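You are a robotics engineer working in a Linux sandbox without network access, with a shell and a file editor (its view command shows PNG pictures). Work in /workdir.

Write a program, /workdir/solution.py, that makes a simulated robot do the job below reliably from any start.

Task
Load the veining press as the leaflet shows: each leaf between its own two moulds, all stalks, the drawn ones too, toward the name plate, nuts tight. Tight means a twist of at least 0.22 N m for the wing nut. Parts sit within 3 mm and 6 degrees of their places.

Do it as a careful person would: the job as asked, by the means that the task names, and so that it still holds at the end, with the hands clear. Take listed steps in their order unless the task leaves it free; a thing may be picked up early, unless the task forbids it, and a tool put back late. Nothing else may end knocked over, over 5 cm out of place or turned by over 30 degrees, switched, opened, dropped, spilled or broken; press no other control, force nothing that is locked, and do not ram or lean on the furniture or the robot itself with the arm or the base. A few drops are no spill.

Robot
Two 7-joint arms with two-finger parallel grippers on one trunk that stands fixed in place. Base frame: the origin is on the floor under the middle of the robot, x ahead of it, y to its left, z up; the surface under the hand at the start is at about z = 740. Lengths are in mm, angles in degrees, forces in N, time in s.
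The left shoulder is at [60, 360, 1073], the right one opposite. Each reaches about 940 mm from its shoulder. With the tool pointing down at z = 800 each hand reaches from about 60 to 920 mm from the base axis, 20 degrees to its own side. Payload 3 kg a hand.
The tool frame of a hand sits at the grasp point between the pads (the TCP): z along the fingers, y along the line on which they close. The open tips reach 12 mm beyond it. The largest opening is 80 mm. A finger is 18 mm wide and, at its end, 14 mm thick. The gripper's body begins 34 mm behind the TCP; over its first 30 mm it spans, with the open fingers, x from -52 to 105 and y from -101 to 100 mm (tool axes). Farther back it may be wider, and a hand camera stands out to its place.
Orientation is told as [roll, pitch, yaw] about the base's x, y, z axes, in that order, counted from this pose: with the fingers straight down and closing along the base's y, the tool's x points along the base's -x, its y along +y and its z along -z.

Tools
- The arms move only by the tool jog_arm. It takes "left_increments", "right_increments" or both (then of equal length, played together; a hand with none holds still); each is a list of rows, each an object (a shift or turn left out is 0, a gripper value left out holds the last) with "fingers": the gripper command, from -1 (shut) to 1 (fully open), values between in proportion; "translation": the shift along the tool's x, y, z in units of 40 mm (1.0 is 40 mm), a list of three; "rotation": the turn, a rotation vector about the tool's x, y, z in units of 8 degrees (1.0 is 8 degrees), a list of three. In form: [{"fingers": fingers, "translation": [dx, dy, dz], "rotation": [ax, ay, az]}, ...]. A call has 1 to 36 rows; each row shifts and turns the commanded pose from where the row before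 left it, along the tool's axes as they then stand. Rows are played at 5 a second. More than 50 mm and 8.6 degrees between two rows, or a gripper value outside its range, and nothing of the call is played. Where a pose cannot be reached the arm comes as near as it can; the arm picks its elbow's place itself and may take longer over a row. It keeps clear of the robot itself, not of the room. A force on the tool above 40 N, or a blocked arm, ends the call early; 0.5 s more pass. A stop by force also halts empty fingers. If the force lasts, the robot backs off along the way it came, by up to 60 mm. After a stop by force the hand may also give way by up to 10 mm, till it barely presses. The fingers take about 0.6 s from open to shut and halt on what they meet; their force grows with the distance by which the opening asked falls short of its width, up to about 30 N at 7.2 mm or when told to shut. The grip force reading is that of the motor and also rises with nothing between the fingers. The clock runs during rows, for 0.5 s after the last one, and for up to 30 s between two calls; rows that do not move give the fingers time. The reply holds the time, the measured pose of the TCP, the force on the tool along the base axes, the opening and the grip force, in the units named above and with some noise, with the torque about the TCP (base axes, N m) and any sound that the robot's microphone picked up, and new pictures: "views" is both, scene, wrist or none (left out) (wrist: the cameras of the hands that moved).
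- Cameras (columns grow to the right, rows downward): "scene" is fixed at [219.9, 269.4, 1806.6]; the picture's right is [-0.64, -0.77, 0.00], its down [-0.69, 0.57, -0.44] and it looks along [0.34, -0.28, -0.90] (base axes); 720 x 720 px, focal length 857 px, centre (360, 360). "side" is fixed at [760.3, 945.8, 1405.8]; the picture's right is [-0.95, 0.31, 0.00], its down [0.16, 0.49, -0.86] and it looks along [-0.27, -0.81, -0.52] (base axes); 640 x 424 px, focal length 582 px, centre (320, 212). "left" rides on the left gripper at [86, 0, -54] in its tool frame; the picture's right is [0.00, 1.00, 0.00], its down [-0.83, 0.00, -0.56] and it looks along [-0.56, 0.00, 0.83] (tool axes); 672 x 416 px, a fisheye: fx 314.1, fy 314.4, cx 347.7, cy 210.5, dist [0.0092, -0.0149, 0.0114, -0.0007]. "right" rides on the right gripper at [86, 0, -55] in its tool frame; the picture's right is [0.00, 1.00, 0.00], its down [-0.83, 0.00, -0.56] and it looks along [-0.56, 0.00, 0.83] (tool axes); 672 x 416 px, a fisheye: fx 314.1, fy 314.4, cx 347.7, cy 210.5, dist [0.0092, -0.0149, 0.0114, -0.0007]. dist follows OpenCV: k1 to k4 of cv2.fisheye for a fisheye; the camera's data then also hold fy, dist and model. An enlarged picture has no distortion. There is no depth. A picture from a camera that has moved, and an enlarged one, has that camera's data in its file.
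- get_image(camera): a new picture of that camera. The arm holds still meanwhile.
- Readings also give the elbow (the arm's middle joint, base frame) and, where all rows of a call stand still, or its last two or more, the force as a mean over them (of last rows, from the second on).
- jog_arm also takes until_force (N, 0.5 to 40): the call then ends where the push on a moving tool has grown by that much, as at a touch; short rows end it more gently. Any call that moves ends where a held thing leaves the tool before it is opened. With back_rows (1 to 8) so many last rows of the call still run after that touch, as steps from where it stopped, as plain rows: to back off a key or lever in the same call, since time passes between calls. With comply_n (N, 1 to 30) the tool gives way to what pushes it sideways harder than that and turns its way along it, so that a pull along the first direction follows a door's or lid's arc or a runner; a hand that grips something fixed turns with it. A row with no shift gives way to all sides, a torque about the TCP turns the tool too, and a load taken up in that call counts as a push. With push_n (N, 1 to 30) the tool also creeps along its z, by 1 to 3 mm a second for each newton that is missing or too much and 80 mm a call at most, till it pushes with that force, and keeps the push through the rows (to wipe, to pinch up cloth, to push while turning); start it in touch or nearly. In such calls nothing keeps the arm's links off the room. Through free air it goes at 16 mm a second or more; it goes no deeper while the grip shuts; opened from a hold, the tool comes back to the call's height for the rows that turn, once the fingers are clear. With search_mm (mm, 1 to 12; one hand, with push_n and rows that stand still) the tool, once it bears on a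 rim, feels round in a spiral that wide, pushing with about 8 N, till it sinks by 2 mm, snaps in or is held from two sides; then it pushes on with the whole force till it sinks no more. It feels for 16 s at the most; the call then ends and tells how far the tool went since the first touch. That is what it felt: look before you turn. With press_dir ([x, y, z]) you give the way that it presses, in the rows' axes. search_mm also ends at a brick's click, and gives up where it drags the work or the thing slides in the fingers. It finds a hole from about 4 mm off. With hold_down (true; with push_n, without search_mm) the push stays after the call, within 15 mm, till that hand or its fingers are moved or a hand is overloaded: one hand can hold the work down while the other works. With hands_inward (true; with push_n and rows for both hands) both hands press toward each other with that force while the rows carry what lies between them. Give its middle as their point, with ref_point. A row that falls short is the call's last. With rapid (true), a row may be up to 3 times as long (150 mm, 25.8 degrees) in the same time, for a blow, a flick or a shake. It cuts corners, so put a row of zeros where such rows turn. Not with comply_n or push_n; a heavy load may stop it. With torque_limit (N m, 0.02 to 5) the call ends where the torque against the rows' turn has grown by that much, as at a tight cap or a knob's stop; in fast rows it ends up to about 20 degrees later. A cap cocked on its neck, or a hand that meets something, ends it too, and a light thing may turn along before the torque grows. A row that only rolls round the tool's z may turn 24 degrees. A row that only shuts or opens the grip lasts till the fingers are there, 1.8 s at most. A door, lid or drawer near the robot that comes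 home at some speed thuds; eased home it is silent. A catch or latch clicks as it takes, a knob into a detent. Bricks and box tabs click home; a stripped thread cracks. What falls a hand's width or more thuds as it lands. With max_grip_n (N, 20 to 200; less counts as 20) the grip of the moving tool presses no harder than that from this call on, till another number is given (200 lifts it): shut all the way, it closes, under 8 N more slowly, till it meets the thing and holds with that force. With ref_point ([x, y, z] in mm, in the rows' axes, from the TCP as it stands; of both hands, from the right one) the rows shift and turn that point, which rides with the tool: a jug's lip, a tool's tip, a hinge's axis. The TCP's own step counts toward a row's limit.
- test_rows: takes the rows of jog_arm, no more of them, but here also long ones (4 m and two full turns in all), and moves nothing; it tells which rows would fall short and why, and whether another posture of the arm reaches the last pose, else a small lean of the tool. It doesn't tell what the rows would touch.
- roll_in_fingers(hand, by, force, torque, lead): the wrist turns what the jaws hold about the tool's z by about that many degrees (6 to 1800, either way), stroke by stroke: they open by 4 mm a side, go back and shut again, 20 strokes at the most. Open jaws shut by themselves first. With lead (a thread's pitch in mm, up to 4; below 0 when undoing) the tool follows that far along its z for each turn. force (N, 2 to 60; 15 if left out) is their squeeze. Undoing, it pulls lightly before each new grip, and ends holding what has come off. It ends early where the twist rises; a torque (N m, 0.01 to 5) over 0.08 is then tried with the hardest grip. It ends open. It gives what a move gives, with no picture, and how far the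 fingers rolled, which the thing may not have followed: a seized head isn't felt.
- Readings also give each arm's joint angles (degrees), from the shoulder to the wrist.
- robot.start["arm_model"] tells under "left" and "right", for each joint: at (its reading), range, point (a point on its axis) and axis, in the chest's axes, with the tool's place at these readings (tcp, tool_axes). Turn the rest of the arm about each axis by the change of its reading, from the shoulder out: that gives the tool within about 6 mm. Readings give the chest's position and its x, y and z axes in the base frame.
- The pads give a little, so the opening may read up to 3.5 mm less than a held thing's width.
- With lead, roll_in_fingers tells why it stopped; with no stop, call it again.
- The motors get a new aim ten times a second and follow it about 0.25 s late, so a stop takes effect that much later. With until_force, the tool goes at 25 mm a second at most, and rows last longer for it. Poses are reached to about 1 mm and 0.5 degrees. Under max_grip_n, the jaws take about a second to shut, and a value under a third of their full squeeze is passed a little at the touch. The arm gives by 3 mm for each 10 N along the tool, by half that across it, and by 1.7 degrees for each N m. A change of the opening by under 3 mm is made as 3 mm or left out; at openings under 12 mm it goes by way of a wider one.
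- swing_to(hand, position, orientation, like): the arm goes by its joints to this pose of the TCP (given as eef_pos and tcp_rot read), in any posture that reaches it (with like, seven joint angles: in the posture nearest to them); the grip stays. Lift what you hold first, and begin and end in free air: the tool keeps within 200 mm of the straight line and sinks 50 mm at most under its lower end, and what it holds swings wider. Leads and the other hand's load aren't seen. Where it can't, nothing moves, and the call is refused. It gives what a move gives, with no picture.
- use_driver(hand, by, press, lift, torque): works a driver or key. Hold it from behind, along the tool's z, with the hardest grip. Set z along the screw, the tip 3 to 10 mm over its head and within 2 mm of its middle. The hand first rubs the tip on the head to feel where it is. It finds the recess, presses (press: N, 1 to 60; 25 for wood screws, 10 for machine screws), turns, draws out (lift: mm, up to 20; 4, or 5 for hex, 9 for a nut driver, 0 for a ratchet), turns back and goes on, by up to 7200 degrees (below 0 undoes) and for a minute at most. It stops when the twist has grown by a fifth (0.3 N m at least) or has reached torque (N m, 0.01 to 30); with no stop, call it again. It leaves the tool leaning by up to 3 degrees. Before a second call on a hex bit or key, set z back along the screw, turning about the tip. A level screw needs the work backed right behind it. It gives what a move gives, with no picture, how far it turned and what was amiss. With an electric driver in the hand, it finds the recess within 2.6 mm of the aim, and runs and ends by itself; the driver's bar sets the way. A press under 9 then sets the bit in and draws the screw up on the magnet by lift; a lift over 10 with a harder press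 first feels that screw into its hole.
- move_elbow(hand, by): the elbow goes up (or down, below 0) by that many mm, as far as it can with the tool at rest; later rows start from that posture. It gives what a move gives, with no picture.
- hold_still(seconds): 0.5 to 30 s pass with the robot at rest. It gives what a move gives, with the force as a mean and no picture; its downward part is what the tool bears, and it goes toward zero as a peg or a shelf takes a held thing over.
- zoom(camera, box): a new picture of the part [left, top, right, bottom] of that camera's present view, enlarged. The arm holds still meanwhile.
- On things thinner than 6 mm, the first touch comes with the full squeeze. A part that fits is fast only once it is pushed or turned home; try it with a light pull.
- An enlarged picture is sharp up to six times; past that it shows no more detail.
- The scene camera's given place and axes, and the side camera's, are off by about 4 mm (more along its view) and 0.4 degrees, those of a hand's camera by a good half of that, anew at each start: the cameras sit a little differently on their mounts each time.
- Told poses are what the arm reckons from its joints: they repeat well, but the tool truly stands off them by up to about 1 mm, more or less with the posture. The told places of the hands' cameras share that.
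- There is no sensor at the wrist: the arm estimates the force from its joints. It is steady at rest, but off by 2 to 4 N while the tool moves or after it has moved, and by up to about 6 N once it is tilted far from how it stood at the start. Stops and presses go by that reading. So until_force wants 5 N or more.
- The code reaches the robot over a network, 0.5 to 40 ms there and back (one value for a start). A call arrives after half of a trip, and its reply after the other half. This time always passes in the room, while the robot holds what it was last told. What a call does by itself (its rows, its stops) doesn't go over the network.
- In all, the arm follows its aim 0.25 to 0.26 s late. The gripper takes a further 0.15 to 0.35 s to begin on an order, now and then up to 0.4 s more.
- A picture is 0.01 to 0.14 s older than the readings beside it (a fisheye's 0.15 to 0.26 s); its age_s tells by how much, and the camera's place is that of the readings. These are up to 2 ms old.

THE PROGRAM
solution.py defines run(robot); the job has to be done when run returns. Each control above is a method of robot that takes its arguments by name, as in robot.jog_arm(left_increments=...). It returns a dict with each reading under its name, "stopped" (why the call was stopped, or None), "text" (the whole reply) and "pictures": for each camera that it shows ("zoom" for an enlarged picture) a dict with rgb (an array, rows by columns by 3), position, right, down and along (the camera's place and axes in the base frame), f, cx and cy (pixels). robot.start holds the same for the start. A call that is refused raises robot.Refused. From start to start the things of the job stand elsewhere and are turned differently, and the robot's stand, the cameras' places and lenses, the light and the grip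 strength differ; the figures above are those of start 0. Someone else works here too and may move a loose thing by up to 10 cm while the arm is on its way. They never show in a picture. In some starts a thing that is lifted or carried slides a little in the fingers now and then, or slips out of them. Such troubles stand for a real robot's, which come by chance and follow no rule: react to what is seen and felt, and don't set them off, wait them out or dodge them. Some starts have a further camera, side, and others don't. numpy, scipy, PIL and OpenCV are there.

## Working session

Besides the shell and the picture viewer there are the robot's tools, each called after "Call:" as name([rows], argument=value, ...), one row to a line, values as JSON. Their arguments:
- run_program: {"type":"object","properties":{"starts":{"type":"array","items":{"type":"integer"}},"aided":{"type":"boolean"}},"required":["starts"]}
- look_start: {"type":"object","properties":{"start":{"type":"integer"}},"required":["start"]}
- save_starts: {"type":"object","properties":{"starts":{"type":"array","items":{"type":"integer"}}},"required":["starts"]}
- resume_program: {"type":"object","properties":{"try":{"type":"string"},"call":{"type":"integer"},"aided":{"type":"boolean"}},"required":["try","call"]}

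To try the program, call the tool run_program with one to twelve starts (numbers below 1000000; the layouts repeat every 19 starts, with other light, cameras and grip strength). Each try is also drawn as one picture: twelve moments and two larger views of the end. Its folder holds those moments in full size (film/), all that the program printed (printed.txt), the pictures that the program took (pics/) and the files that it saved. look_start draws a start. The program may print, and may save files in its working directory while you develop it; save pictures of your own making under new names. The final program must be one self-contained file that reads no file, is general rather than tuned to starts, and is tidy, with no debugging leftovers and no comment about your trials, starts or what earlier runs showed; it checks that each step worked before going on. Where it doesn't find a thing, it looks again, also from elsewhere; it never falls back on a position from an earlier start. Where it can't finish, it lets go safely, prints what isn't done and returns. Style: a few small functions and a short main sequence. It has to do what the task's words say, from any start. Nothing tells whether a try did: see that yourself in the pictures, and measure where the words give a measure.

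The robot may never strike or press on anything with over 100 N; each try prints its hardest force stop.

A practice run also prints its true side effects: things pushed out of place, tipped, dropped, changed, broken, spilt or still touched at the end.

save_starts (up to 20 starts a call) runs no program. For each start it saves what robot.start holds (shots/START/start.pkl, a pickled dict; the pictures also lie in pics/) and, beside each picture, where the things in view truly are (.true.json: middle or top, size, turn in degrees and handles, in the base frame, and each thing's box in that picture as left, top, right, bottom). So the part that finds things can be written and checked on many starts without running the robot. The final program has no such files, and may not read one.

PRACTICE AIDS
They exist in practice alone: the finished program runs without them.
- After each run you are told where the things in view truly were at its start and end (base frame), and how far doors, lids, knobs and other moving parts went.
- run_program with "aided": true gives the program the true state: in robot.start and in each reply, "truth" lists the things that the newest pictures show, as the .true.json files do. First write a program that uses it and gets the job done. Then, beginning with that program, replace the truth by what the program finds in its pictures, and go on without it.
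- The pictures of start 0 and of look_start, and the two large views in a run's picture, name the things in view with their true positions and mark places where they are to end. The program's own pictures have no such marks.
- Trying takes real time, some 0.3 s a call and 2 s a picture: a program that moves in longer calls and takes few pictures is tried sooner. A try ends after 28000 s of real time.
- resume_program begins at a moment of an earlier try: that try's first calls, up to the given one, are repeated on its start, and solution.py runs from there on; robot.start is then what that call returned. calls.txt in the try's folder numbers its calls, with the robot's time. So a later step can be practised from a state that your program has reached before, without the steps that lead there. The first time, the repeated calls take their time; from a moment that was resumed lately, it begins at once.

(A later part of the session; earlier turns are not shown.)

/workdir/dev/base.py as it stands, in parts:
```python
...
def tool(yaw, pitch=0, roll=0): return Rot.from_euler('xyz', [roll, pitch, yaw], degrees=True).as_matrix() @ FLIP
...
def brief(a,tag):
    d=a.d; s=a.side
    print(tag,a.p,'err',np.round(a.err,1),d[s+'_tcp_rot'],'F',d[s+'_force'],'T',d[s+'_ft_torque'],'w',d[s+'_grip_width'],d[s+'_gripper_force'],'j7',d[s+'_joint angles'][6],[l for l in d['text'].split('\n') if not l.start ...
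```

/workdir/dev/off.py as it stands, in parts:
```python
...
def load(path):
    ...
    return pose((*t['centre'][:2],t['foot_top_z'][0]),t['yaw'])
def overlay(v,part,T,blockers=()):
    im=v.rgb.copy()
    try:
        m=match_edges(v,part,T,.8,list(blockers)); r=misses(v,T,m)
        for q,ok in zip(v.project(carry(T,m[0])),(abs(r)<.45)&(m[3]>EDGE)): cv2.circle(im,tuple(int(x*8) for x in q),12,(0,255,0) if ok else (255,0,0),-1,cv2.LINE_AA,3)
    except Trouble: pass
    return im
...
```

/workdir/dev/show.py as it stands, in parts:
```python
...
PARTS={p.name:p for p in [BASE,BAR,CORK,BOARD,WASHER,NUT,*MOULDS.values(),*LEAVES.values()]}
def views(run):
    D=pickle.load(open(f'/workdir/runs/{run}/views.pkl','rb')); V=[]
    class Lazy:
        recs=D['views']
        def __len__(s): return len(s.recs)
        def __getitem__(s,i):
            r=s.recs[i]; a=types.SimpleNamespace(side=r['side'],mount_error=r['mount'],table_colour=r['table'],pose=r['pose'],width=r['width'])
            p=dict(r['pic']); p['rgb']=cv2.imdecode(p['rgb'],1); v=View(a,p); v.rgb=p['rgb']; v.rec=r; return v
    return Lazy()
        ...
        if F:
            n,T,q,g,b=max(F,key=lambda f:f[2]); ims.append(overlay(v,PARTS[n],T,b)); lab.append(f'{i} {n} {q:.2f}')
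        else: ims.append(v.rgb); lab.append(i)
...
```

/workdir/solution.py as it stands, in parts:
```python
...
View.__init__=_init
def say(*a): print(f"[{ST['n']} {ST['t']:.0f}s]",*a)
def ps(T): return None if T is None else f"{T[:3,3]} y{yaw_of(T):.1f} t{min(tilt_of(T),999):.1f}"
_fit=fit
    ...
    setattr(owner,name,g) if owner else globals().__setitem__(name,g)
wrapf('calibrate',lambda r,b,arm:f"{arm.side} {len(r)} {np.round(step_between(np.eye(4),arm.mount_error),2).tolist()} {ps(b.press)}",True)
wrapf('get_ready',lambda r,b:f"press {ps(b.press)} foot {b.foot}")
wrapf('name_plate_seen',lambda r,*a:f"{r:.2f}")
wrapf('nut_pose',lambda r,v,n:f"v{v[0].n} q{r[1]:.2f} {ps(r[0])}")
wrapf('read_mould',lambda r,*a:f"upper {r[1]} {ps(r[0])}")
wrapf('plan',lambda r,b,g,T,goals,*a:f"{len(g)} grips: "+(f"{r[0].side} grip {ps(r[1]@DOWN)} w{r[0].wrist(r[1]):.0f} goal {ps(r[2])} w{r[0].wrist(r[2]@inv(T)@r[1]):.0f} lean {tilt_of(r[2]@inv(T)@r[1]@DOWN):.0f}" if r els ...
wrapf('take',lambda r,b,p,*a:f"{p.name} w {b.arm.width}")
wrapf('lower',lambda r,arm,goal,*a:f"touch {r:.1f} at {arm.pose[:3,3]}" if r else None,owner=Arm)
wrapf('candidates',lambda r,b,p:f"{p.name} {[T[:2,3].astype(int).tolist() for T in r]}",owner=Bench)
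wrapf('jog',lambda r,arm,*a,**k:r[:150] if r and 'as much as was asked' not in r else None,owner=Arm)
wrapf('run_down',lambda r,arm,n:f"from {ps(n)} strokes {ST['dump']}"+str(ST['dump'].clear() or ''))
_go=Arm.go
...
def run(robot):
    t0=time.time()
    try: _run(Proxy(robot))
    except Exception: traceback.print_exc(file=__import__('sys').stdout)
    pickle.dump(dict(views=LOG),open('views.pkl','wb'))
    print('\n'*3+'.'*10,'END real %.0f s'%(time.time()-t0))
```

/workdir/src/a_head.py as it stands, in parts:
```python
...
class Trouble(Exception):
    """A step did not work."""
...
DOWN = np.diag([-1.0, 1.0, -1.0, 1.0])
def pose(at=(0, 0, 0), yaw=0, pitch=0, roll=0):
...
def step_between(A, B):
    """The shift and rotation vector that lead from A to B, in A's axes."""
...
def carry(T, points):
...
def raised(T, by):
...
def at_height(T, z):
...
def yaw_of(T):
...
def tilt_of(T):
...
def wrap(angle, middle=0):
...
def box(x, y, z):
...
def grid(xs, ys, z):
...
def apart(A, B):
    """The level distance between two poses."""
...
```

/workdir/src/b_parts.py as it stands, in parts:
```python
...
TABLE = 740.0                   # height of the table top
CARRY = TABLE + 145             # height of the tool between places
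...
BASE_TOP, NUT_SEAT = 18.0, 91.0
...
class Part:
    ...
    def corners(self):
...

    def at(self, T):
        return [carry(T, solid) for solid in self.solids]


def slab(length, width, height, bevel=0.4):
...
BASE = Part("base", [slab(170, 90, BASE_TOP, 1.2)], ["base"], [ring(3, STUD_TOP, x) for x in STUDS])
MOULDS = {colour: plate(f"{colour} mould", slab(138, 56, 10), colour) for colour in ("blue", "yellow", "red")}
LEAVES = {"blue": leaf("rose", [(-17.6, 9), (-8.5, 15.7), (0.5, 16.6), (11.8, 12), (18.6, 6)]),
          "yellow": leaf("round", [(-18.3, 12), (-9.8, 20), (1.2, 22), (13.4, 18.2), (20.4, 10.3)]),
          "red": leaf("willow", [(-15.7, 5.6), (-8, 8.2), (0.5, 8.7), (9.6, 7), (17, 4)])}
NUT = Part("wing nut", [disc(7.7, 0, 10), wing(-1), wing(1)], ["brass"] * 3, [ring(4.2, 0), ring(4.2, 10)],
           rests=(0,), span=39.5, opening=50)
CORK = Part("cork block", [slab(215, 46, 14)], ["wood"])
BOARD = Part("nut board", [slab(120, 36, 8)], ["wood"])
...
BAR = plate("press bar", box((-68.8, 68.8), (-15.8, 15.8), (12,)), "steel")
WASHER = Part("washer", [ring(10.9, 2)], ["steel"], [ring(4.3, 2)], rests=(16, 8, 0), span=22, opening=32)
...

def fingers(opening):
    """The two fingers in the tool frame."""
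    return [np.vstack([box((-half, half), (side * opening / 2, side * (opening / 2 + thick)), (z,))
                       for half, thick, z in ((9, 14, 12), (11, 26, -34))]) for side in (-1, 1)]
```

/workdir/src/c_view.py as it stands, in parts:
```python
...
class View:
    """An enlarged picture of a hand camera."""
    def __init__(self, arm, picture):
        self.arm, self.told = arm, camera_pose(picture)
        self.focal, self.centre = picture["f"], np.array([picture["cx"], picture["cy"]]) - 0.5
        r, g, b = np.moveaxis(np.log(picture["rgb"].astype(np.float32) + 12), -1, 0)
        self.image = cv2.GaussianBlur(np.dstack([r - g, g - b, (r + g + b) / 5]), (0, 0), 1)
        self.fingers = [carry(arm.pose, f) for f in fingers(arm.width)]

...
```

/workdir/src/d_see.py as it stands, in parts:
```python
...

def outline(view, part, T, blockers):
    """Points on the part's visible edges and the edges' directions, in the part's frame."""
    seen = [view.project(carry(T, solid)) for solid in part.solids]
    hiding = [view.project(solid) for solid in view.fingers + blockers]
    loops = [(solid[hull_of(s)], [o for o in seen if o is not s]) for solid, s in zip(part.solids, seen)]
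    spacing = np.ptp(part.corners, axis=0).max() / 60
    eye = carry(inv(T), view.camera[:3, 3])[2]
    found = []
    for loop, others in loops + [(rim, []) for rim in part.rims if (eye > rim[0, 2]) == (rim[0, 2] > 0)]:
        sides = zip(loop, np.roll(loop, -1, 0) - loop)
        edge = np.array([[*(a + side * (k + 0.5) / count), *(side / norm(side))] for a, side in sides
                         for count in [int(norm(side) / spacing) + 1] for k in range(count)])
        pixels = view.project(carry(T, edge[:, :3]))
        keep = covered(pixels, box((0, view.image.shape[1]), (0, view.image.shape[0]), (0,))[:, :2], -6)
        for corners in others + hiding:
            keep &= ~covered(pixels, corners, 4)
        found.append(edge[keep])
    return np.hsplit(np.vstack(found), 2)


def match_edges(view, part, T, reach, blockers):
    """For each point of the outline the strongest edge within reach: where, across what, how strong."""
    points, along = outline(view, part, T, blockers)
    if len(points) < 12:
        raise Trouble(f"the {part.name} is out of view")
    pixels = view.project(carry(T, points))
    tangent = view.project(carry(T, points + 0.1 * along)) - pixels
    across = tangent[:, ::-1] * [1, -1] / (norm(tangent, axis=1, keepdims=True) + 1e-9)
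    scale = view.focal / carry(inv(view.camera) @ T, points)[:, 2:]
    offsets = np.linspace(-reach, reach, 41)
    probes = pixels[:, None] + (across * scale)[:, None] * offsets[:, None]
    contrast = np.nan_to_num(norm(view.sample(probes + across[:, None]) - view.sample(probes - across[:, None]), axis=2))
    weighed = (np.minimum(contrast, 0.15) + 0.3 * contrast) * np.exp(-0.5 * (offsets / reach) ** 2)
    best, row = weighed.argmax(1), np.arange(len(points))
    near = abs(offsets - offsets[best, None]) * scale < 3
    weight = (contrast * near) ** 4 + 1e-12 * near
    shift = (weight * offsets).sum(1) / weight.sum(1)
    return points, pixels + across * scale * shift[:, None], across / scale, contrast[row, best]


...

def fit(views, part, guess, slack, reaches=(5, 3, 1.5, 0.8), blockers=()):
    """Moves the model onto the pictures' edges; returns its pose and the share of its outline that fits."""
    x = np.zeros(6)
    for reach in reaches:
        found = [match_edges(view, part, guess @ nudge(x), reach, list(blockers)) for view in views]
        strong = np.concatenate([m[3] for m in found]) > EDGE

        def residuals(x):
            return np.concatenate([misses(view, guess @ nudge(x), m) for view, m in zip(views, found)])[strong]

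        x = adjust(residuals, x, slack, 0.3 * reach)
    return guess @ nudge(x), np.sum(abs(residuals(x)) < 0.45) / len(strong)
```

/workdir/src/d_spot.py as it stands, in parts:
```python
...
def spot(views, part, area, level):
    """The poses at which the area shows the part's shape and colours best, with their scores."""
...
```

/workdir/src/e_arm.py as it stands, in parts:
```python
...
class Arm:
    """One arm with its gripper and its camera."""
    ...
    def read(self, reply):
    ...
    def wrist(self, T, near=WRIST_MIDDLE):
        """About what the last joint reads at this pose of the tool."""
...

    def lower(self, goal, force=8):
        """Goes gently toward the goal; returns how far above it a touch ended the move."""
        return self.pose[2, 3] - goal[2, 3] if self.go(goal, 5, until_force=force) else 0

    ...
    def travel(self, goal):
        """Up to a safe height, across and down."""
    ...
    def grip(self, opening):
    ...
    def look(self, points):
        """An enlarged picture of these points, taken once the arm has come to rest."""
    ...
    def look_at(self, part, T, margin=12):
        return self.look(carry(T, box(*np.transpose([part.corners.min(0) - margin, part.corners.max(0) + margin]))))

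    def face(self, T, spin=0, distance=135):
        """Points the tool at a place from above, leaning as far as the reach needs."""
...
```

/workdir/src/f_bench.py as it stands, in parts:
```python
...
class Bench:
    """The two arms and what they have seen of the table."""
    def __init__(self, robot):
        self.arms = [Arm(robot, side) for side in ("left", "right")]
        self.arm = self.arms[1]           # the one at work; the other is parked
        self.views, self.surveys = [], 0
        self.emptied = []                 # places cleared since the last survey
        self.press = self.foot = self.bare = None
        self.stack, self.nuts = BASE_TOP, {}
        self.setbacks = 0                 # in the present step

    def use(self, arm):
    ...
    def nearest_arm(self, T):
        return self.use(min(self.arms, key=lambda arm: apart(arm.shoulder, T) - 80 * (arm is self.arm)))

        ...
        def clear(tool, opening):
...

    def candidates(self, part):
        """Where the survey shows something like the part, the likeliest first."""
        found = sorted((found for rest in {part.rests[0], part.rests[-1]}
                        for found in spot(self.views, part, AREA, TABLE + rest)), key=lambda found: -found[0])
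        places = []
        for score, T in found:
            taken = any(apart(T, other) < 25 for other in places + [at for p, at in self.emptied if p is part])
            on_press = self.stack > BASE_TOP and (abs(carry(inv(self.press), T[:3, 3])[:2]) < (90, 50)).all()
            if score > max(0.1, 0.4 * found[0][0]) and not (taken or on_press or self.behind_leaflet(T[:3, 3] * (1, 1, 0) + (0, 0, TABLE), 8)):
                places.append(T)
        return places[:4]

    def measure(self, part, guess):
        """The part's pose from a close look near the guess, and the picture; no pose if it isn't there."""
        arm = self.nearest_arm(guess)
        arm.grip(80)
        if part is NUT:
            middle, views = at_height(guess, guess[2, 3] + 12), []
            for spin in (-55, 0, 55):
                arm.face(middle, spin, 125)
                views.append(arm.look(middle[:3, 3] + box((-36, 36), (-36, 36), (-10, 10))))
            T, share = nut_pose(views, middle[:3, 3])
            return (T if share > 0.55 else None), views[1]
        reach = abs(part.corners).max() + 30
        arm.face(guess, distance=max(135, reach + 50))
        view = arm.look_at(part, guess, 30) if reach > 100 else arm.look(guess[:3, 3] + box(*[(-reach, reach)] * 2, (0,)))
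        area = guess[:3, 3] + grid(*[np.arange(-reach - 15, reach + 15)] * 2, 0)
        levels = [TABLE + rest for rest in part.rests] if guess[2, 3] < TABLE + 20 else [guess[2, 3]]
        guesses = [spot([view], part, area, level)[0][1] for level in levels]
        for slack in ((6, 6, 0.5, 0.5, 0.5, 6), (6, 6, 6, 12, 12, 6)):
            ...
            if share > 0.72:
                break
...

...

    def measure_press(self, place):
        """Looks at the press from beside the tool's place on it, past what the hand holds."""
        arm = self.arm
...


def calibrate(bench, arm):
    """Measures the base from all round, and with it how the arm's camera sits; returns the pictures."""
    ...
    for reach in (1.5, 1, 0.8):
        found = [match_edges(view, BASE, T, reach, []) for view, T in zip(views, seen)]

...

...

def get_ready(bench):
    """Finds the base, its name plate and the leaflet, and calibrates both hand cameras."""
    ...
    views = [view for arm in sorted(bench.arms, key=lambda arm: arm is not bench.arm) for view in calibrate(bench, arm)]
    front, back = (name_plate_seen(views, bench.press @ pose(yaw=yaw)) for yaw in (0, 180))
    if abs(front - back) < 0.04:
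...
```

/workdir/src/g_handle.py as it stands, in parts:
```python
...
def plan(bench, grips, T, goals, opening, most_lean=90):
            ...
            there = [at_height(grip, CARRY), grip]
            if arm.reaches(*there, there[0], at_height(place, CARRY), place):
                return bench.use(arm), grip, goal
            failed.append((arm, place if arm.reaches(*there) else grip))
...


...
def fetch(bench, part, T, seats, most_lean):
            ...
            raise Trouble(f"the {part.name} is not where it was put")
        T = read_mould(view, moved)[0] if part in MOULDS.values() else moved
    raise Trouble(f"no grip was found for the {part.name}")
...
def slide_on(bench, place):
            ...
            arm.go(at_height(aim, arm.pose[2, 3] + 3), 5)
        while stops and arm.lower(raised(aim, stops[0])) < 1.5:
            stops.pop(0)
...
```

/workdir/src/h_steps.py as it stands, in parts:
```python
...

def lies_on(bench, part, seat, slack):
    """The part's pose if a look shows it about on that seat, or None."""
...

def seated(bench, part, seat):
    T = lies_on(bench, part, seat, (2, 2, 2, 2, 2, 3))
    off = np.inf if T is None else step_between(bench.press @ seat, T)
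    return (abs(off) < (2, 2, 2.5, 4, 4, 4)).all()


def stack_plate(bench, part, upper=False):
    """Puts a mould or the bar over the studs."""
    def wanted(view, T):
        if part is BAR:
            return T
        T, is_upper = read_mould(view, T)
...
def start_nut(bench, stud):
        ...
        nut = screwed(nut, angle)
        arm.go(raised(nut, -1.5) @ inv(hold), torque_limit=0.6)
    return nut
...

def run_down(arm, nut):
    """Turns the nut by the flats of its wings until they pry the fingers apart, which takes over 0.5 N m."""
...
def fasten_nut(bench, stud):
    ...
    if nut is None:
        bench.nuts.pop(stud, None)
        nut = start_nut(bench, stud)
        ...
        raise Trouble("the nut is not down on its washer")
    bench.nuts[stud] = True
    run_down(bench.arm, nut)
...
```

```bash
cd /workdir && python - <<'E'
import re
def sub(path,a,b,n=1):
    s=open(path).read(); assert s.count(a)>=1,(path,a); open(path,'w').write(s.replace(a,b) if n==0 else s.replace(a,b,n))
# parts
sub('src/b_parts.py','''    def at(self, T):
        return [carry(T, solid) for solid in self.solids]
''','''    def bounds(self, margin):
        points = np.vstack([(0, 0, 0), *self.solids, *self.rims])
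        return box(*np.transpose([points.min(0) - margin, points.max(0) + margin]))
''')
sub('src/b_parts.py','''def fingers(opening):''','''def loaded_base(height):
    """The base with the moulds stacked on it to that height."""
    moulds = [slab(138, 56, min(height - BASE_TOP, 60)) + (0, 0, BASE_TOP)] if height > BASE_TOP else []
    return Part("press", BASE.solids + moulds, BASE.colours, BASE.rims)


def top_face(part):
    return Part(part.name, [part.corners[part.corners[:, 2] > part.top - 0.1]], part.colours, part.rims)


def fingers(opening):''')
sub('src/c_view.py','self.fingers = [carry(arm.pose, f) for f in fingers(arm.width)]','self.in_the_way = [carry(arm.pose, finger) for finger in fingers(arm.width)]')
s=open('src/d_see.py').read()
s=s.replace('def outline(view, part, T, blockers):','def outline(view, part, T):').replace('view.fingers + blockers','view.in_the_way')
s=s.replace('def match_edges(view, part, T, reach, blockers):','def match_edges(view, part, T, reach):').replace('outline(view, part, T, blockers)','outline(view, part, T)')
s=s.replace(', reaches=(5, 3, 1.5, 0.8), blockers=()):',', reaches=(5, 3, 1.5, 0.8)):').replace('reach, list(blockers))','reach)')
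open('src/d_see.py','w').write(s)
sub('src/f_bench.py','match_edges(view, BASE, T, reach, [])','match_edges(view, BASE, T, reach)')
sub('src/e_arm.py','''        return self.look(carry(T, box(*np.transpose([part.corners.min(0) - margin, part.corners.max(0) + margin]))))
''','''        view = self.look(carry(T, part.bounds(margin)))
        if self.part not in (None, part):
            view.in_the_way.append(carry(self.pose @ self.hold, self.part.bounds(1)))
        return view
''')
sub('src/e_arm.py','''    def lower(self, goal, force=8):
        """Goes gently toward the goal; returns how far above it a touch ended the move."""
        return self.pose[2, 3] - goal[2, 3] if self.go(goal, 5, until_force=force) else 0''','''    def lower(self, goal, force=8, step=5):
        """Goes gently toward the goal; returns how far above it a touch ended the move."""
        return self.pose[2, 3] - goal[2, 3] if self.go(goal, step, until_force=force) else 0''')
sub('src/f_bench.py','- 80 * (arm is self.arm)','- 30 * (arm is self.arm)')
s=open('src/f_bench.py').read()
a=s.index('    def measure_press(self, place):'); b=s.index('def calibrate(')
s=s[:a]+'''    def measure_press(self, tool):
        """Looks at the press from both sides, past what the hand holds, with the tool turned as given."""
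        arm, model = self.arm, loaded_base(self.stack)
        for _ in range(3):
            above, views = raised(self.press, 20), []
            above[:3, :3] = tool[:3, :3]
            for eye in sorted((above @ pose((-10, side, -130)) for side in (-80, 80)), key=lambda T: apart(T, arm.aim)):
                arm.travel(eye)
                views.append(arm.look_at(model, self.press))
            guess = pose((*self.press[:2, 3], TABLE), yaw_of(self.press))
            T, share = max((fit(views, model, guess, (3, 3, 1.5, 0.05, 0.05, 3), reaches)
                            for reaches in ((2, 1.5, 1, 0.8), (8, 5, 3, 1.5, 0.8))), key=lambda found: found[1])
            if share > 0.55:
                self.press = T
                return
            arm.go(raised(arm.aim, 170))
            view = arm.look(guess[:3, 3] + box((-200, 200), (-200, 200), (0,)))
            T = spot([view], BASE, guess[:3, 3] + grid(*[np.arange(-210, 210, 2.0)] * 2, 0), TABLE)[0][1]
            self.press = min((T, T @ pose(yaw=180)), key=lambda way: abs(wrap(yaw_of(way) - yaw_of(guess))))
        raise Trouble("the press cannot be measured")


'''+s[b:]
s=s.replace('self.stack, self.nuts = BASE_TOP, {}','self.stack, self.nuts = BASE_TOP, set()')
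open('src/f_bench.py','w').write(s)
sub('src/g_handle.py','''            if arm.reaches(*there, there[0], at_height(place, CARRY), place):
                return bench.use(arm), grip, goal''','''            if bench.use(arm).reaches(*there, there[0], at_height(place, CARRY), place):
                return arm, grip, goal''')
sub('src/g_handle.py','arm.lower(raised(aim, stops[0])) < 1.5','arm.lower(raised(aim, stops[0]), step=3) < 1.5')
s=open('src/h_steps.py').read()
a=s.index('def lies_on('); b=s.index('def stack_plate(')
s=s[:a]+'''def seated(bench, part, seat):
    """Whether a look shows the part on that seat."""
    arm, goal = bench.arm, bench.press @ seat
    arm.grip(80)
    arm.face(goal, distance=120)
    model = part if part in LEAVES.values() else top_face(part)
    T, share = fit([arm.look_at(part, goal)], model, goal, (2, 2, 1, 1, 1, 3), (2.5, 1.5, 0.8))
    return share > 0.6 and (abs(step_between(goal, T)) < (2.5, 2.5, 2.5, 4, 4, 4)).all()


'''+s[b:]
s=s.replace('bench.nuts.pop(stud, None)','bench.nuts.discard(stud)').replace('bench.nuts[stud] = True','bench.nuts.add(stud)')
open('src/h_steps.py','w').write(s)
E
cat > dev/trace.py <<'E'


#TRACE
import pickle, time, traceback, os, functools, sys
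np.set_printoptions(precision=1, suppress=True, linewidth=200)
LOG=[]; STATES=[]; ST=dict(t=0,n=0,truth={},bench=None,dump=[],step=0)
_vinit=View.__init__
def _init(self,arm,pic):
    _vinit(self,arm,pic); p=dict(pic); p['rgb']=cv2.imencode('.jpg',pic['rgb'],[1,97])[1]; self.n=len(LOG)
    self.rec=dict(pic=p,side=arm.side,pose=arm.pose,width=arm.width,mount=arm.mount_error,table=arm.table_colour.copy(),fits=[],arm=None,call=ST['n']); LOG.append(self.rec)
View.__init__=_init
def say(*a): print(f"[{ST['n']} {ST['t']:.0f}s]",*a)
def ps(T): return None if T is None else f"{T[:3,3]} y{yaw_of(T):.1f} t{min(tilt_of(T),999):.1f}"
_fit=fit
def fit(views,part,guess,slack,reaches=(5,3,1.5,.8)):
    T,q=_fit(views,part,guess,slack,reaches)
    for v in views: v.rec['fits'].append((part.name,T,q,guess,(part.solids,part.rims,v.in_the_way))); v.rec['mount']=v.arm.mount_error
    if not ST.get('quiet'): say('  fit',part.name,'v%d'%views[0].n,'q%.2f'%q,ps(T),'d',step_between(guess,T))
    return T,q
def wrapf(name,show,quiet=False,owner=None):
    f=getattr(owner,name) if owner else globals()[name]
    @functools.wraps(f)
    def g(*a,**k):
        if quiet: ST['quiet']=True
        try: r=f(*a,**k)
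        finally:
            if quiet: ST['quiet']=False
        s=show(r,*a,**k)
        if s: say(name,s)
        return r
    setattr(owner,name,g) if owner else globals().__setitem__(name,g)
wrapf('calibrate',lambda r,b,arm:f"{arm.side} {len(r)} {np.round(step_between(np.eye(4),arm.mount_error),2).tolist()} {ps(b.press)}",True)
wrapf('get_ready',lambda r,b:f"press {ps(b.press)} foot {b.foot}")
wrapf('name_plate_seen',lambda r,*a:f"{r:.2f}")
wrapf('nut_pose',lambda r,v,n:f"v{v[0].n} q{r[1]:.2f} {ps(r[0])}",True)
wrapf('read_mould',lambda r,*a:f"upper {r[1]} {ps(r[0])}")
wrapf('plan',lambda r,b,g,T,goals,*a:f"{len(g)} grips: "+(f"{r[0].side} grip {ps(r[1]@DOWN)} w{r[0].wrist(r[1]):.0f} goal {ps(r[2])} w{r[0].wrist(r[2]@inv(T)@r[1]):.0f} lean {tilt_of(r[2]@inv(T)@r[1]@DOWN):.0f}" if r else 'none'))
wrapf('take',lambda r,b,p,*a:f"{p.name} w {b.arm.width}")
wrapf('pull',lambda r,b,p,T,by:f"{p.name} by {by:.0f}")
wrapf('lower',lambda r,arm,goal,*a,**k:f"touch {r:.1f} at {arm.pose[:3,3]} aim {goal[:3,3]}" if r else None,owner=Arm)
wrapf('candidates',lambda r,b,p:f"{p.name} {[T[:2,3].astype(int).tolist() for T in r]}",owner=Bench)
wrapf('jog',lambda r,arm,*a,**k:r[:150] if r and 'as much as was asked' not in r else None,owner=Arm)
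wrapf('run_down',lambda r,arm,n:f"from {ps(n)} strokes {ST['dump']}"+str(ST['dump'].clear() or ''))
_go=Arm.go
def go(self,goal,step=40,**k):
    r=_go(self,goal,step,**k)
    if 'torque_limit' in k: ST['dump'].append((self.width,ST['last'][self.side+'_ft_torque'][2]))
    m=step_between(goal,self.pose)
    if not r and (norm(m[:3])>3.5 or norm(m[3:])>2): say('  short',self.side,m,ps(goal@DOWN))
    return r
Arm.go=go
def plain(x,b):
    if isinstance(x,Part): return ('PART',x.name)
    if isinstance(x,Arm): return ('ARM',b.arms.index(x))
    if isinstance(x,View): return ('VIEW',b.arms.index(x.arm),x.rec['pic'],x.in_the_way)
    if isinstance(x,(list,tuple)): return type(x)(plain(y,b) for y in x)
    return x
def unplain(x,b):
    if isinstance(x,tuple) and x and isinstance(x[0],str):
        if x[0]=='PART': return {p.name:p for p in [BASE,BAR,CORK,BOARD,WASHER,NUT,*MOULDS.values(),*LEAVES.values()]}[x[1]]
        if x[0]=='ARM': return b.arms[x[1]]
        if x[0]=='VIEW':
            v=View(b.arms[x[1]],{**x[2],'rgb':cv2.imdecode(x[2]['rgb'],1)}); v.in_the_way=x[3]; return v
    if isinstance(x,(list,tuple)): return type(x)(unplain(y,b) for y in x)
    return x
def checkpoint(b):
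    import copy
    arms=[{k:copy.deepcopy(plain(v,b)) for k,v in vars(a).items() if k!='robot'} for a in b.arms]
    for a in arms: a['lens']['rgb']=np.zeros(a['lens']['rgb'].shape[:2]+(0,))
    STATES.append(dict(n=ST['n'],step=ST['step'],arms=arms,bench={k:(copy.copy(v) if isinstance(v,(set,dict)) else plain(v,b)) for k,v in vars(b).items() if k!='arms'}))
_binit=Bench.__init__
def binit(b,robot):
    if not RESUME: return _binit(b,robot)
    S=[s for s in pickle.load(open(f'/workdir/runs/{RESUME[0]}/views.pkl','rb'))['states'] if s['n']<=RESUME[1]][-1]
    b.arms=[Arm.__new__(Arm) for _ in range(2)]
    for a,d in zip(b.arms,S['arms']): vars(a).update({k:unplain(v,b) for k,v in d.items()}); a.robot=robot
    vars(b).update({k:unplain(v,b) for k,v in S['bench'].items()})
    ST['n']=RESUME[1]; ST['skip']=S['step']; b.use=lambda arm:None
    if S['n']!=RESUME[1]:
        for a in b.arms: a.read(robot.start); a.aim=a.pose
Bench.__init__=binit
_insist=insist
def insist(bench,step,*d):
    vars(bench).pop('use',None)
    if ST['step']>=ST.get('skip',0):
        if ST['step']>=ST.get('skip',0)+STEPS: raise SystemExit
        say('=====',ST['step'],step.__name__,*[getattr(x,'name',x) for x in d]); ST['bench']=bench; checkpoint(bench)
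        if 'experiment' in globals(): experiment(bench); raise SystemExit
        _insist(bench,step,*d)
    ST['step']+=1
class Proxy:
    def __init__(s,r): s.r=r
    def __getattr__(s,n):
        f=getattr(s.r,n)
        if n in('start','Refused'): return f
        def g(**k):
            d=f(**k); ST['n']+=1; ST['t']=d.get('time',ST['t']); ST['last']=d
            if 'sound' in d['text'] or 'heard' in d['text']: say('SOUND',[l[:100] for l in d['text'].split('\n') if 'sound' in l or 'heard' in l])
            return d
        return g
_run=run
def run(robot):
    t0=time.time()
    try: _run(Proxy(robot))
    except SystemExit: pass
    except Exception: traceback.print_exc(file=sys.stdout)
    pickle.dump(dict(views=LOG,states=STATES),open('views.pkl','wb'))
    print(('.'*100+'\n')*PAD+'END real %.0f s'%(time.time()-t0))
E
cat > build.sh <<'E'
#!/bin/bash
# build.sh [final] | RES="('run',call)" STEPS=n EXP=file build.sh
cd /workdir
cat src/a_head.py src/b_parts.py src/c_view.py src/d_spot.py src/d_see.py src/d_tell.py src/e_arm.py src/f_bench.py src/g_handle.py src/h_steps.py > solution.py
if [ "$1" != final ]; then
  printf "\nRESUME=%s; STEPS=%s; PAD=%s\n" "${RES:-None}" "${STEPS:-99}" "${PAD:-0}" >> solution.py
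  cat dev/trace.py >> solution.py
  [ -n "$EXP" ] && cat "$EXP" >> solution.py
fi
python -c "import solution" && wc -l solution.py
E
python - <<'E'
s=open('/workdir/dev/off.py').read()
s=s.replace('def overlay(v,part,T,blockers=()):','def overlay(v,part,T):').replace('T,.8,list(blockers))','T,.8)')
open('/workdir/dev/off.py','w').write(s)
s=open('/workdir/dev/show.py').read()
s=s.replace("v.rec=r; return v","v.rec=r\n            if r['fits'] and isinstance(r['fits'][-1][4],tuple): v.in_the_way=r['fits'][-1][4][2]\n            return v")
s=s.replace("ims.append(overlay(v,PARTS[n],T,b))","ims.append(overlay(v,Part(n,b[0],[],b[1]) if isinstance(b,tuple) else PARTS[n],T))")
open('/workdir/dev/show.py','w').write(s)
E
./build.sh
```

```text
1223 solution.py
```

Call:
run_program(starts=[6,2,3], aided=true)

```text
start 6: the program ran to its end; ended at 1011 s after 762 calls; force stops 0; side effects: none; picture: runs/023_start6/film.png
truly, at the start (base frame, mm): veining press base middle [545.0, 110.0, 789.0], turned 109.0 degrees; blue lower mould middle [509.0, 326.0, 745.0], turned -83.0 degrees; wired rose leaf middle [708.0, 13.0, 755.0], turned -85.0 degrees; blue upper mould middle [680.0, -119.0, 745.0], turned -102.0 degrees; yellow lower mould middle [683.0, 305.0, 745.0], turned -93.0 degrees; wired round leaf middle [695.0, 160.0, 755.0], turned -85.0 degrees; yellow upper mould middle [407.0, -149.0, 745.0], turned -114.0 degrees; red lower mould middle [389.0, 208.0, 745.0], turned -103.0 degrees; wired willow leaf middle [702.0, 86.0, 755.0], turned -85.0 degrees; red upper mould middle [563.0, -165.0, 745.0], turned -65.0 degrees; press bar middle [509.0, -24.0, 746.0], turned 175.0 degrees; washer middle [760.0, 355.0, 757.0], turned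 -88.0 degrees; washer middle [766.0, -84.0, 757.0], turned -90.0 degrees; wing nut middle [761.0, 294.0, 759.0], turned -88.0 degrees; wing nut middle [766.0, -145.0, 759.0], turned -90.0 degrees; red rose pick middle [677.0, -427.0, 769.0], turned -90.0 degrees
truly, at the end (base frame, mm): veining press base middle [545.0, 110.0, 789.0], turned 109.0 degrees; blue lower mould middle [546.0, 110.0, 763.0], turned 109.0 degrees; wired rose leaf middle [565.0, 117.0, 766.0], turned 109.0 degrees; blue upper mould middle [545.0, 109.0, 773.0], turned 109.0 degrees; yellow lower mould middle [545.0, 110.0, 783.0], turned 109.0 degrees; wired round leaf middle [565.0, 117.0, 786.0], turned 109.0 degrees; yellow upper mould middle [545.0, 111.0, 793.0], turned 109.0 degrees; red lower mould middle [546.0, 110.0, 803.0], turned 109.0 degrees; wired willow leaf middle [563.0, 116.0, 807.0], turned 109.0 degrees; red upper mould middle [546.0, 111.0, 814.0], turned 109.0 degrees; press bar middle [545.0, 110.0, 825.0], turned 109.0 degrees; washer middle [562.0, 61.0, 832.0], turned 169.0 degrees; washer middle [765.0, -65.0, 749.0], turned -117.0 degrees; wing nut middle [761.0, 294.0, 759.0], turned -88.0 degrees; wing nut middle [766.0, -145.0, 759.0], turned -90.0 degrees; wreath arc middle [505.0, -545.0, 751.0], turned 0.0 degrees
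752, 318], [758, -118], [716, 36], [706, 144]]
[659 881s]   fit nut board v115 q0.27 [ 761.5 -120.5  739.9] y83.9 t0.0 d [-2.2 -3.7 -0.1  0.  -0.  -1.1]
[660 881s] plan 17 grips: right grip [766.2 -84.  769.1] y-6.1 t0.0 w27 goal [563.   60.6 836.4] y79.4 t0.0 w-33 lean 0
[665 887s]   fit washer v116 q1.00 [765.7 -83.8 757.3] y-0.0 t0.7 d [-0.5  0.2  0.9 -0.1 -0.5  0. ]
Setback: the washer is not in the fingers
[690 920s]   fit washer v121 q0.46 [561.9  60.4 831.5] y-250.6 t0.3 d [ 0.2  1.2  0.3 -0.1  0.3  0. ]
[690 920s] candidates washer [[772, -62]]
[696 930s]   fit washer v122 q1.00 [760.5 -67.  755.5] y-1.1 t0.4 d [ 0.4 -0.1 -0.5 -0.2  0.4 -1.1]
[696 930s]   fit washer v122 q1.00 [765.1 -65.1 748.4] y-0.0 t0.3 d [ 0.  -0.2  0.4  0.1 -0.3 -0. ]
[696 930s]   fit washer v122 q0.33 [770.3 -63.  740.3] y5.1 t0.3 d [-0.8 -0.   0.3  0.1 -0.3  0.1]
[696 930s] candidates nut board [[754, 320], [706, 140], [716, 32], [756, -122]]
[698 932s]   fit nut board v123 q0.20 [ 754.8 -120.8  740.1] y-268.3 t0.0 d [ 1.2  1.2  0.1 -0.   0.   1.7]
[701 932s] plan 66 grips: right grip [757.5 -68.2 765.4] y21.7 t20.0 w1 goal [563.   60.6 836.4] y49.4 t0.0 w-32 lean 20
[707 939s]   fit washer v124 q1.00 [759.6 -67.2 753.2] y-1.1 t1.7 d [-0.9 -0.2 -2.3 -0.5  1.2  0. ]
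[709 942s] lower touch 7.3 at [756.7 -67.6 770.5] aim [756.6 -68.4 763.2]
Setback: the fingers are blocked beside the washer
[731 970s]   fit washer v129 q0.47 [562.   60.6 831.5] y-250.6 t0.3 d [ 0.4  1.   0.3 -0.1  0.3  0. ]
[731 970s] candidates washer [[762, -62]]
[736 980s]   fit washer v130 q1.00 [760.6 -67.  755.6] y-1.0 t0.4 d [ 0.5 -0.1 -0.4 -0.1  0.4 -1.1]
[736 980s]   fit washer v130 q1.00 [765.1 -65.3 748.3] y-0.0 t0.3 d [ 0.  -0.4  0.3  0.1 -0.3 -0. ]
[736 980s]   fit washer v130 q0.33 [770.1 -63.4 740.3] y4.8 t0.3 d [-0.1 -0.5  0.3  0.1 -0.3 -0.2]
[736 980s] candidates nut board [[708, 138], [754, 320], [716, 30], [760, -120]]
[738 982s]   fit nut board v131 q0.38 [ 764.7 -120.9  739.9] y87.2 t0.0 d [-0.5 -4.7 -0.1  0.  -0.   2.2]
[739 982s] plan 85 grips: right grip [759.1 -66.4 765.9] y-22.8 t10.0 w46 goal [563.   60.6 836.4] y-250.6 t0.0 w-48 lean 10
[744 988s]   fit washer v132 q0.29 [761.5 -69.2 755.4] y-1.1 t0.6 d [ 0.9 -2.1 -0.2  0.4  0.1 -0. ]
Setback: the washer has been moved
[749 995s]   short right [-3.5 -2.5  4.   0.  -0.5  0.8] [ 640.   20. 1070.] y0.0 t0.0
Stopped: too many setbacks. Not done: washer, washer, wing nut, wing nut, last check of a nut, last check of a nut
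END real 772 s

start 2: the program ran to its end; ended at 942 s after 726 calls; force stops 0; side effects: none; picture: runs/023_start2/film.png
truly, at the start (base frame, mm): veining press base middle [500.0, 162.0, 789.0], turned -6.0 degrees; blue lower mould middle [641.0, 365.0, 745.0], turned -89.0 degrees; wired rose leaf middle [773.0, 54.0, 755.0], turned -86.0 degrees; blue upper mould middle [778.0, -69.0, 745.0], turned -84.0 degrees; yellow lower mould middle [782.0, 357.0, 745.0], turned -81.0 degrees; wired round leaf middle [764.0, 202.0, 755.0], turned -86.0 degrees; yellow upper mould middle [527.0, -26.0, 745.0], turned -101.0 degrees; red lower mould middle [547.0, 317.0, 745.0], turned -85.0 degrees; wired willow leaf middle [768.0, 128.0, 755.0], turned -86.0 degrees; red upper mould middle [649.0, -65.0, 745.0], turned -103.0 degrees; press bar middle [684.0, 129.0, 746.0], turned -90.0 degrees; washer middle [867.0, 343.0, 757.0], turned -91.0 degrees; washer middle [856.0, -46.0, 757.0], turned -86.0 degrees; wing nut middle [842.0, 282.0, 750.0], turned -96.0 degrees; wing nut middle [861.0, -107.0, 759.0], turned -86.0 degrees; red rose pick middle [777.0, -377.0, 769.0], turned -90.0 degrees
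truly, at the end (base frame, mm): veining press base middle [500.0, 162.0, 789.0], turned -6.0 degrees; blue lower mould middle [500.0, 161.0, 763.0], turned -6.0 degrees; wired rose leaf middle [498.0, 142.0, 766.0], turned -6.0 degrees; blue upper mould middle [499.0, 162.0, 773.0], turned -6.0 degrees; yellow lower mould middle [499.0, 161.0, 783.0], turned -6.0 degrees; wired round leaf middle [498.0, 140.0, 786.0], turned -6.0 degrees; yellow upper mould middle [500.0, 161.0, 793.0], turned -6.0 degrees; red lower mould middle [500.0, 161.0, 803.0], turned -6.0 degrees; wired willow leaf middle [498.0, 142.0, 806.0], turned -6.0 degrees; red upper mould middle [500.0, 161.0, 813.0], turned -6.0 degrees; press bar middle [500.0, 161.0, 824.0], turned -6.0 degrees; washer middle [867.0, 343.0, 757.0], turned -91.0 degrees; washer middle [856.0, -46.0, 757.0], turned -86.0 degrees; wing nut middle [842.0, 282.0, 750.0], turned -96.0 degrees; wing nut middle [861.0, -107.0, 759.0], turned -86.0 degrees; wreath arc middle [605.0, -495.0, 751.0], turned 0.0 degrees
  1.   0.   0.   0.  -1.4]
[692 900s]   fit washer v131 q0.46 [ 265.1 -386.8  757.1] y4.9 t1.9 d [ 0.1  1.1  1.1  1.8 -0.7 -0.1]
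[692 900s]   fit washer v131 q0.17 [ 244.2 -312.1  748.3] y-0.8 t8.6 d [ 2.1  0.8  0.3 -4.6 -7.3 -0.5]
[692 900s]   fit washer v131 q0.23 [ 245.5 -309.7  739.9] y-0.4 t8.6 d [ 1.4  1.2 -0.1  1.7  8.5 -0.3]
[697 906s]   fit washer v132 q0.43 [275.  655.8 756. ] y5.0 t0.1 d [-0.   0.8  0.   0.1 -0.  -0. ]
[697 906s]   fit washer v132 q0.29 [277.7 654.2 748. ] y5.2 t0.0 d [-1.4  0.2 -0.   0.   0.   0.2]
[697 906s]   fit washer v132 q0.27 [282.5 657.1 740. ] y5.0 t0.1 d [ 1.5  1.8 -0.   0.1  0.   0. ]
[697 906s]   fit washer v132 q0.41 [275.7 656.9 754.1] y4.1 t9.2 d [ 0.7  1.7 -1.9  7.5  5.4 -0.5]
[697 906s]   fit washer v132 q0.36 [277.9 654.8 746.7] y4.8 t6.2 d [-1.1  0.8 -1.3  2.6  5.6 -0.1]
[697 906s]   fit washer v132 q0.47 [280.1 656.  743.1] y1.6 t28.6 d [-0.9  1.   3.1 18.  22.2  0.1]
[700 911s]   short right [-17.1 -10.9 -33.   -0.    0.2   3.1] [ 288. -300.  885.] y14.7 t0.0
[701 912s]   short right [-17.  -10.8 -43.   -0.    0.2   3.1] [ 288. -300.  875.] y14.7 t0.0
[703 913s]   fit washer v133 q0.37 [ 239.8 -269.2  756. ] y4.3 t0.0 d [-0.4 -0.3 -0.  -0.  -0.  -0.7]
[703 913s]   fit washer v133 q0.31 [ 240.6 -266.   748. ] y5.2 t0.0 d [-0.5 -0.1 -0.  -0.   0.   0.2]
[703 913s]   fit washer v133 q0.32 [ 240.1 -265.   740. ] y5.9 t0.0 d [ 0.  -0.1 -0.   0.   0.   0.9]
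[703 913s]   fit washer v133 q0.35 [ 239.8 -269.1  755.6] y4.3 t3.5 d [-0.3 -0.2 -0.4 -1.2 -3.3 -0.7]
[703 913s]   fit washer v133 q0.33 [ 240.6 -265.2  744.6] y3.9 t2.8 d [-0.4  0.7 -3.4 -2.4 -1.4 -1.1]
[703 913s]   fit washer v133 q0.32 [ 240.2 -264.8  739.4] y5.2 t3.5 d [ 0.1  0.  -0.6  0.6  3.5  0.2]
[708 918s]   fit washer v134 q0.39 [ 242.7 -132.6  756. ] y0.9 t0.0 d [ 0.6  0.3 -0.  -0.   0.   0.9]
[708 918s]   fit washer v134 q0.37 [ 242.8 -130.6  748. ] y-0.5 t0.0 d [ 0.7  0.3  0.   0.   0.  -0.5]
[708 918s]   fit washer v134 q0.40 [ 243.2 -130.5  740. ] y-0.6 t0.0 d [ 1.1  0.4 -0.   0.   0.  -0.6]
[708 918s]   fit washer v134 q0.40 [ 242.7 -132.3  752.9] y-0.3 t10.1 d [ 0.6  0.6 -3.1 -4.9  8.8 -0.7]
[708 918s]   fit washer v134 q0.38 [ 242.8 -130.6  748.5] y0.2 t5.7 d [0.7 0.3 0.5 1.9 5.4 0.3]
[708 918s]   fit washer v134 q0.41 [ 243.1 -130.3  739.3] y-0.5 t6.6 d [ 1.   0.6 -0.7  5.4  3.8 -0.3]
Setback: no washer was found
Stopped: too many setbacks. Not done: washer, washer, wing nut, wing nut, last check of a nut, last check of a nut
END real 627 s

start 3: the program ran to its end; ended at 989 s after 769 calls; force stops 0; side effects: none; picture: runs/023_start3/film.png
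truly, at the start (base frame, mm): veining press base middle [511.0, 146.0, 789.0], turned 117.0 degrees; blue lower mould middle [627.0, 341.0, 745.0], turned -74.0 degrees; wired rose leaf middle [675.0, 42.0, 755.0], turned -81.0 degrees; blue upper mould middle [728.0, -106.0, 745.0], turned -87.0 degrees; yellow lower mould middle [746.0, 350.0, 745.0], turned -84.0 degrees; wired round leaf middle [653.0, 188.0, 755.0], turned -81.0 degrees; yellow upper mould middle [514.0, -91.0, 745.0], turned -69.0 degrees; red lower mould middle [492.0, 355.0, 745.0], turned -74.0 degrees; wired willow leaf middle [664.0, 115.0, 755.0], turned -81.0 degrees; red upper mould middle [634.0, -83.0, 745.0], turned -91.0 degrees; press bar middle [811.0, 174.0, 746.0], turned -93.0 degrees; washer middle [816.0, 366.0, 757.0], turned -90.0 degrees; washer middle [816.0, -34.0, 757.0], turned -90.0 degrees; wing nut middle [816.0, 305.0, 759.0], turned -90.0 degrees; wing nut middle [803.0, -93.0, 754.0], turned 44.0 degrees; red rose pick middle [727.0, -377.0, 769.0], turned -90.0 degrees
truly, at the end (base frame, mm): veining press base middle [511.0, 146.0, 789.0], turned 117.0 degrees; blue lower mould middle [511.0, 145.0, 763.0], turned 117.0 degrees; wired rose leaf middle [529.0, 155.0, 766.0], turned 117.0 degrees; blue upper mould middle [511.0, 147.0, 773.0], turned 117.0 degrees; yellow lower mould middle [511.0, 146.0, 783.0], turned 117.0 degrees; wired round leaf middle [528.0, 156.0, 786.0], turned 116.0 degrees; yellow upper mould middle [511.0, 146.0, 793.0], turned 117.0 degrees; red lower mould middle [511.0, 146.0, 803.0], turned 117.0 degrees; wired willow leaf middle [528.0, 156.0, 806.0], turned 117.0 degrees; red upper mould middle [511.0, 146.0, 813.0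], turned 117.0 degrees; press bar middle [510.0, 147.0, 824.0], turned -63.0 degrees; washer middle [534.0, 100.0, 831.0], turned 176.0 degrees; washer middle [534.0, 100.0, 833.0], turned -123.0 degrees; wing nut middle [816.0, 305.0, 759.0], turned -90.0 degrees; wing nut middle [803.0, -93.0, 754.0], turned 44.0 degrees
8.9 850.8] aim [535.4 100.  844. ]
[600 784s]   fit washer v97 q0.56 [534.2 100.6 831.3] y-243.1 t0.2 d [ 0.7  0.7  0.3 -0.1  0.2 -0. ]
Setback: the washer is not on its stud
[621 809s]   fit washer v102 q0.47 [534.4 100.2 831. ] y-243.0 t0.2 d [ 0.3  0.6  0.  -0.2 -0.   0.1]
[621 809s] candidates washer [[818, -34]]
[626 815s]   fit washer v103 q1.00 [816.9 -34.4 756.3] y-0.0 t0.4 d [-0.2 -0.5  0.3  0.2 -0.3 -0. ]
[626 815s]   fit washer v103 q0.33 [823.7 -31.5 748.3] y4.9 t0.4 d [-0.5 -0.5  0.3  0.1 -0.4 -0.1]
[626 815s]   fit washer v103 q0.22 [830.4 -28.9 740.3] y5.3 t0.3 d [-0.7  0.1  0.3  0.1 -0.3  0.3]
[626 815s] candidates nut board [[808, 332], [816, -70], [684, 170], [700, 62]]
[628 817s]   fit nut board v104 q0.93 [816.9 -70.5 740. ] y89.6 t0.0 d [-0.6 -0.8 -0.   0.  -0.  -5.4]
[630 821s] plan 15 grips: left grip [812.2 -32.7 767.9] y-20.4 t25.0 w7 goal [535.1 100.2 836.2] y-33.1 t0.0 w-25 lean 25
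[635 829s]   fit washer v105 q1.00 [815.8 -33.8 757.1] y-0.0 t0.6 d [-1.1  0.6  0.8 -0.2 -0.2 -0. ]
[640 837s] take washer w 19.4
[648 846s]   fit press v106 q0.83 [511.4 146.5 740.7] y-243.1 t0.0 d [ 0.   0.2  0.7  0.   0.  -0. ]
[648 846s]   fit press v106 q0.83 [511.4 146.5 740.8] y-243.1 t0.0 d [ 0.   0.2  0.8  0.   0.  -0. ]
[650 847s]   fit washer v108 q0.99 [424.3 130.7 871.2] y-33.0 t0.3 d [-0.   0.2 -0.1  0.   0.4 -0. ]
[655 854s] lower touch 3.9 at [531.4 104.8 850.4] aim [531.6 104.2 846.5]
[657 856s] lower touch 4.3 at [532.3 103.9 850.8] aim [532.3 104.2 846.5]
[659 858s] lower touch 3.8 at [532.1 105.2 850.3] aim [532.  104.8 846.5]
[668 869s]   fit washer v109 q0.58 [534.7  99.6 831.6] y-243.1 t0.3 d [-0.3  0.4  0.8 -0.2  0.2 -0. ]
Setback: the washer is not on its stud
[689 894s]   fit washer v114 q0.43 [534.9 100.2 831.1] y-243.1 t0.2 d [ 0.1  0.   0.3 -0.2 -0.   0. ]
[689 894s] candidates washer []
Setback: no washer was found
[710 918s]   fit washer v119 q0.57 [534.6  99.8 831.6] y-243.1 t0.3 d [-0.2  0.4  0.8 -0.2  0.2  0. ]
[710 918s] candidates washer []
Setback: no washer was found
[731 944s]   fit washer v124 q0.46 [534.9 100.3 831.2] y-243.1 t0.2 d [ 0.2 -0.1  0.4 -0.2 -0.1 -0. ]
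[731 944s] candidates washer []
Setback: no washer was found
[752 969s]   fit washer v129 q0.58 [534.5  99.7 831.6] y-243.1 t0.3 d [-0.2  0.6  0.7 -0.2  0.2  0. ]
[752 969s] candidates washer []
Setback: no washer was found
Stopped: too many setbacks. Not done: washer, washer, wing nut, wing nut, last check of a nut, last check of a nut
END real 769 s
```

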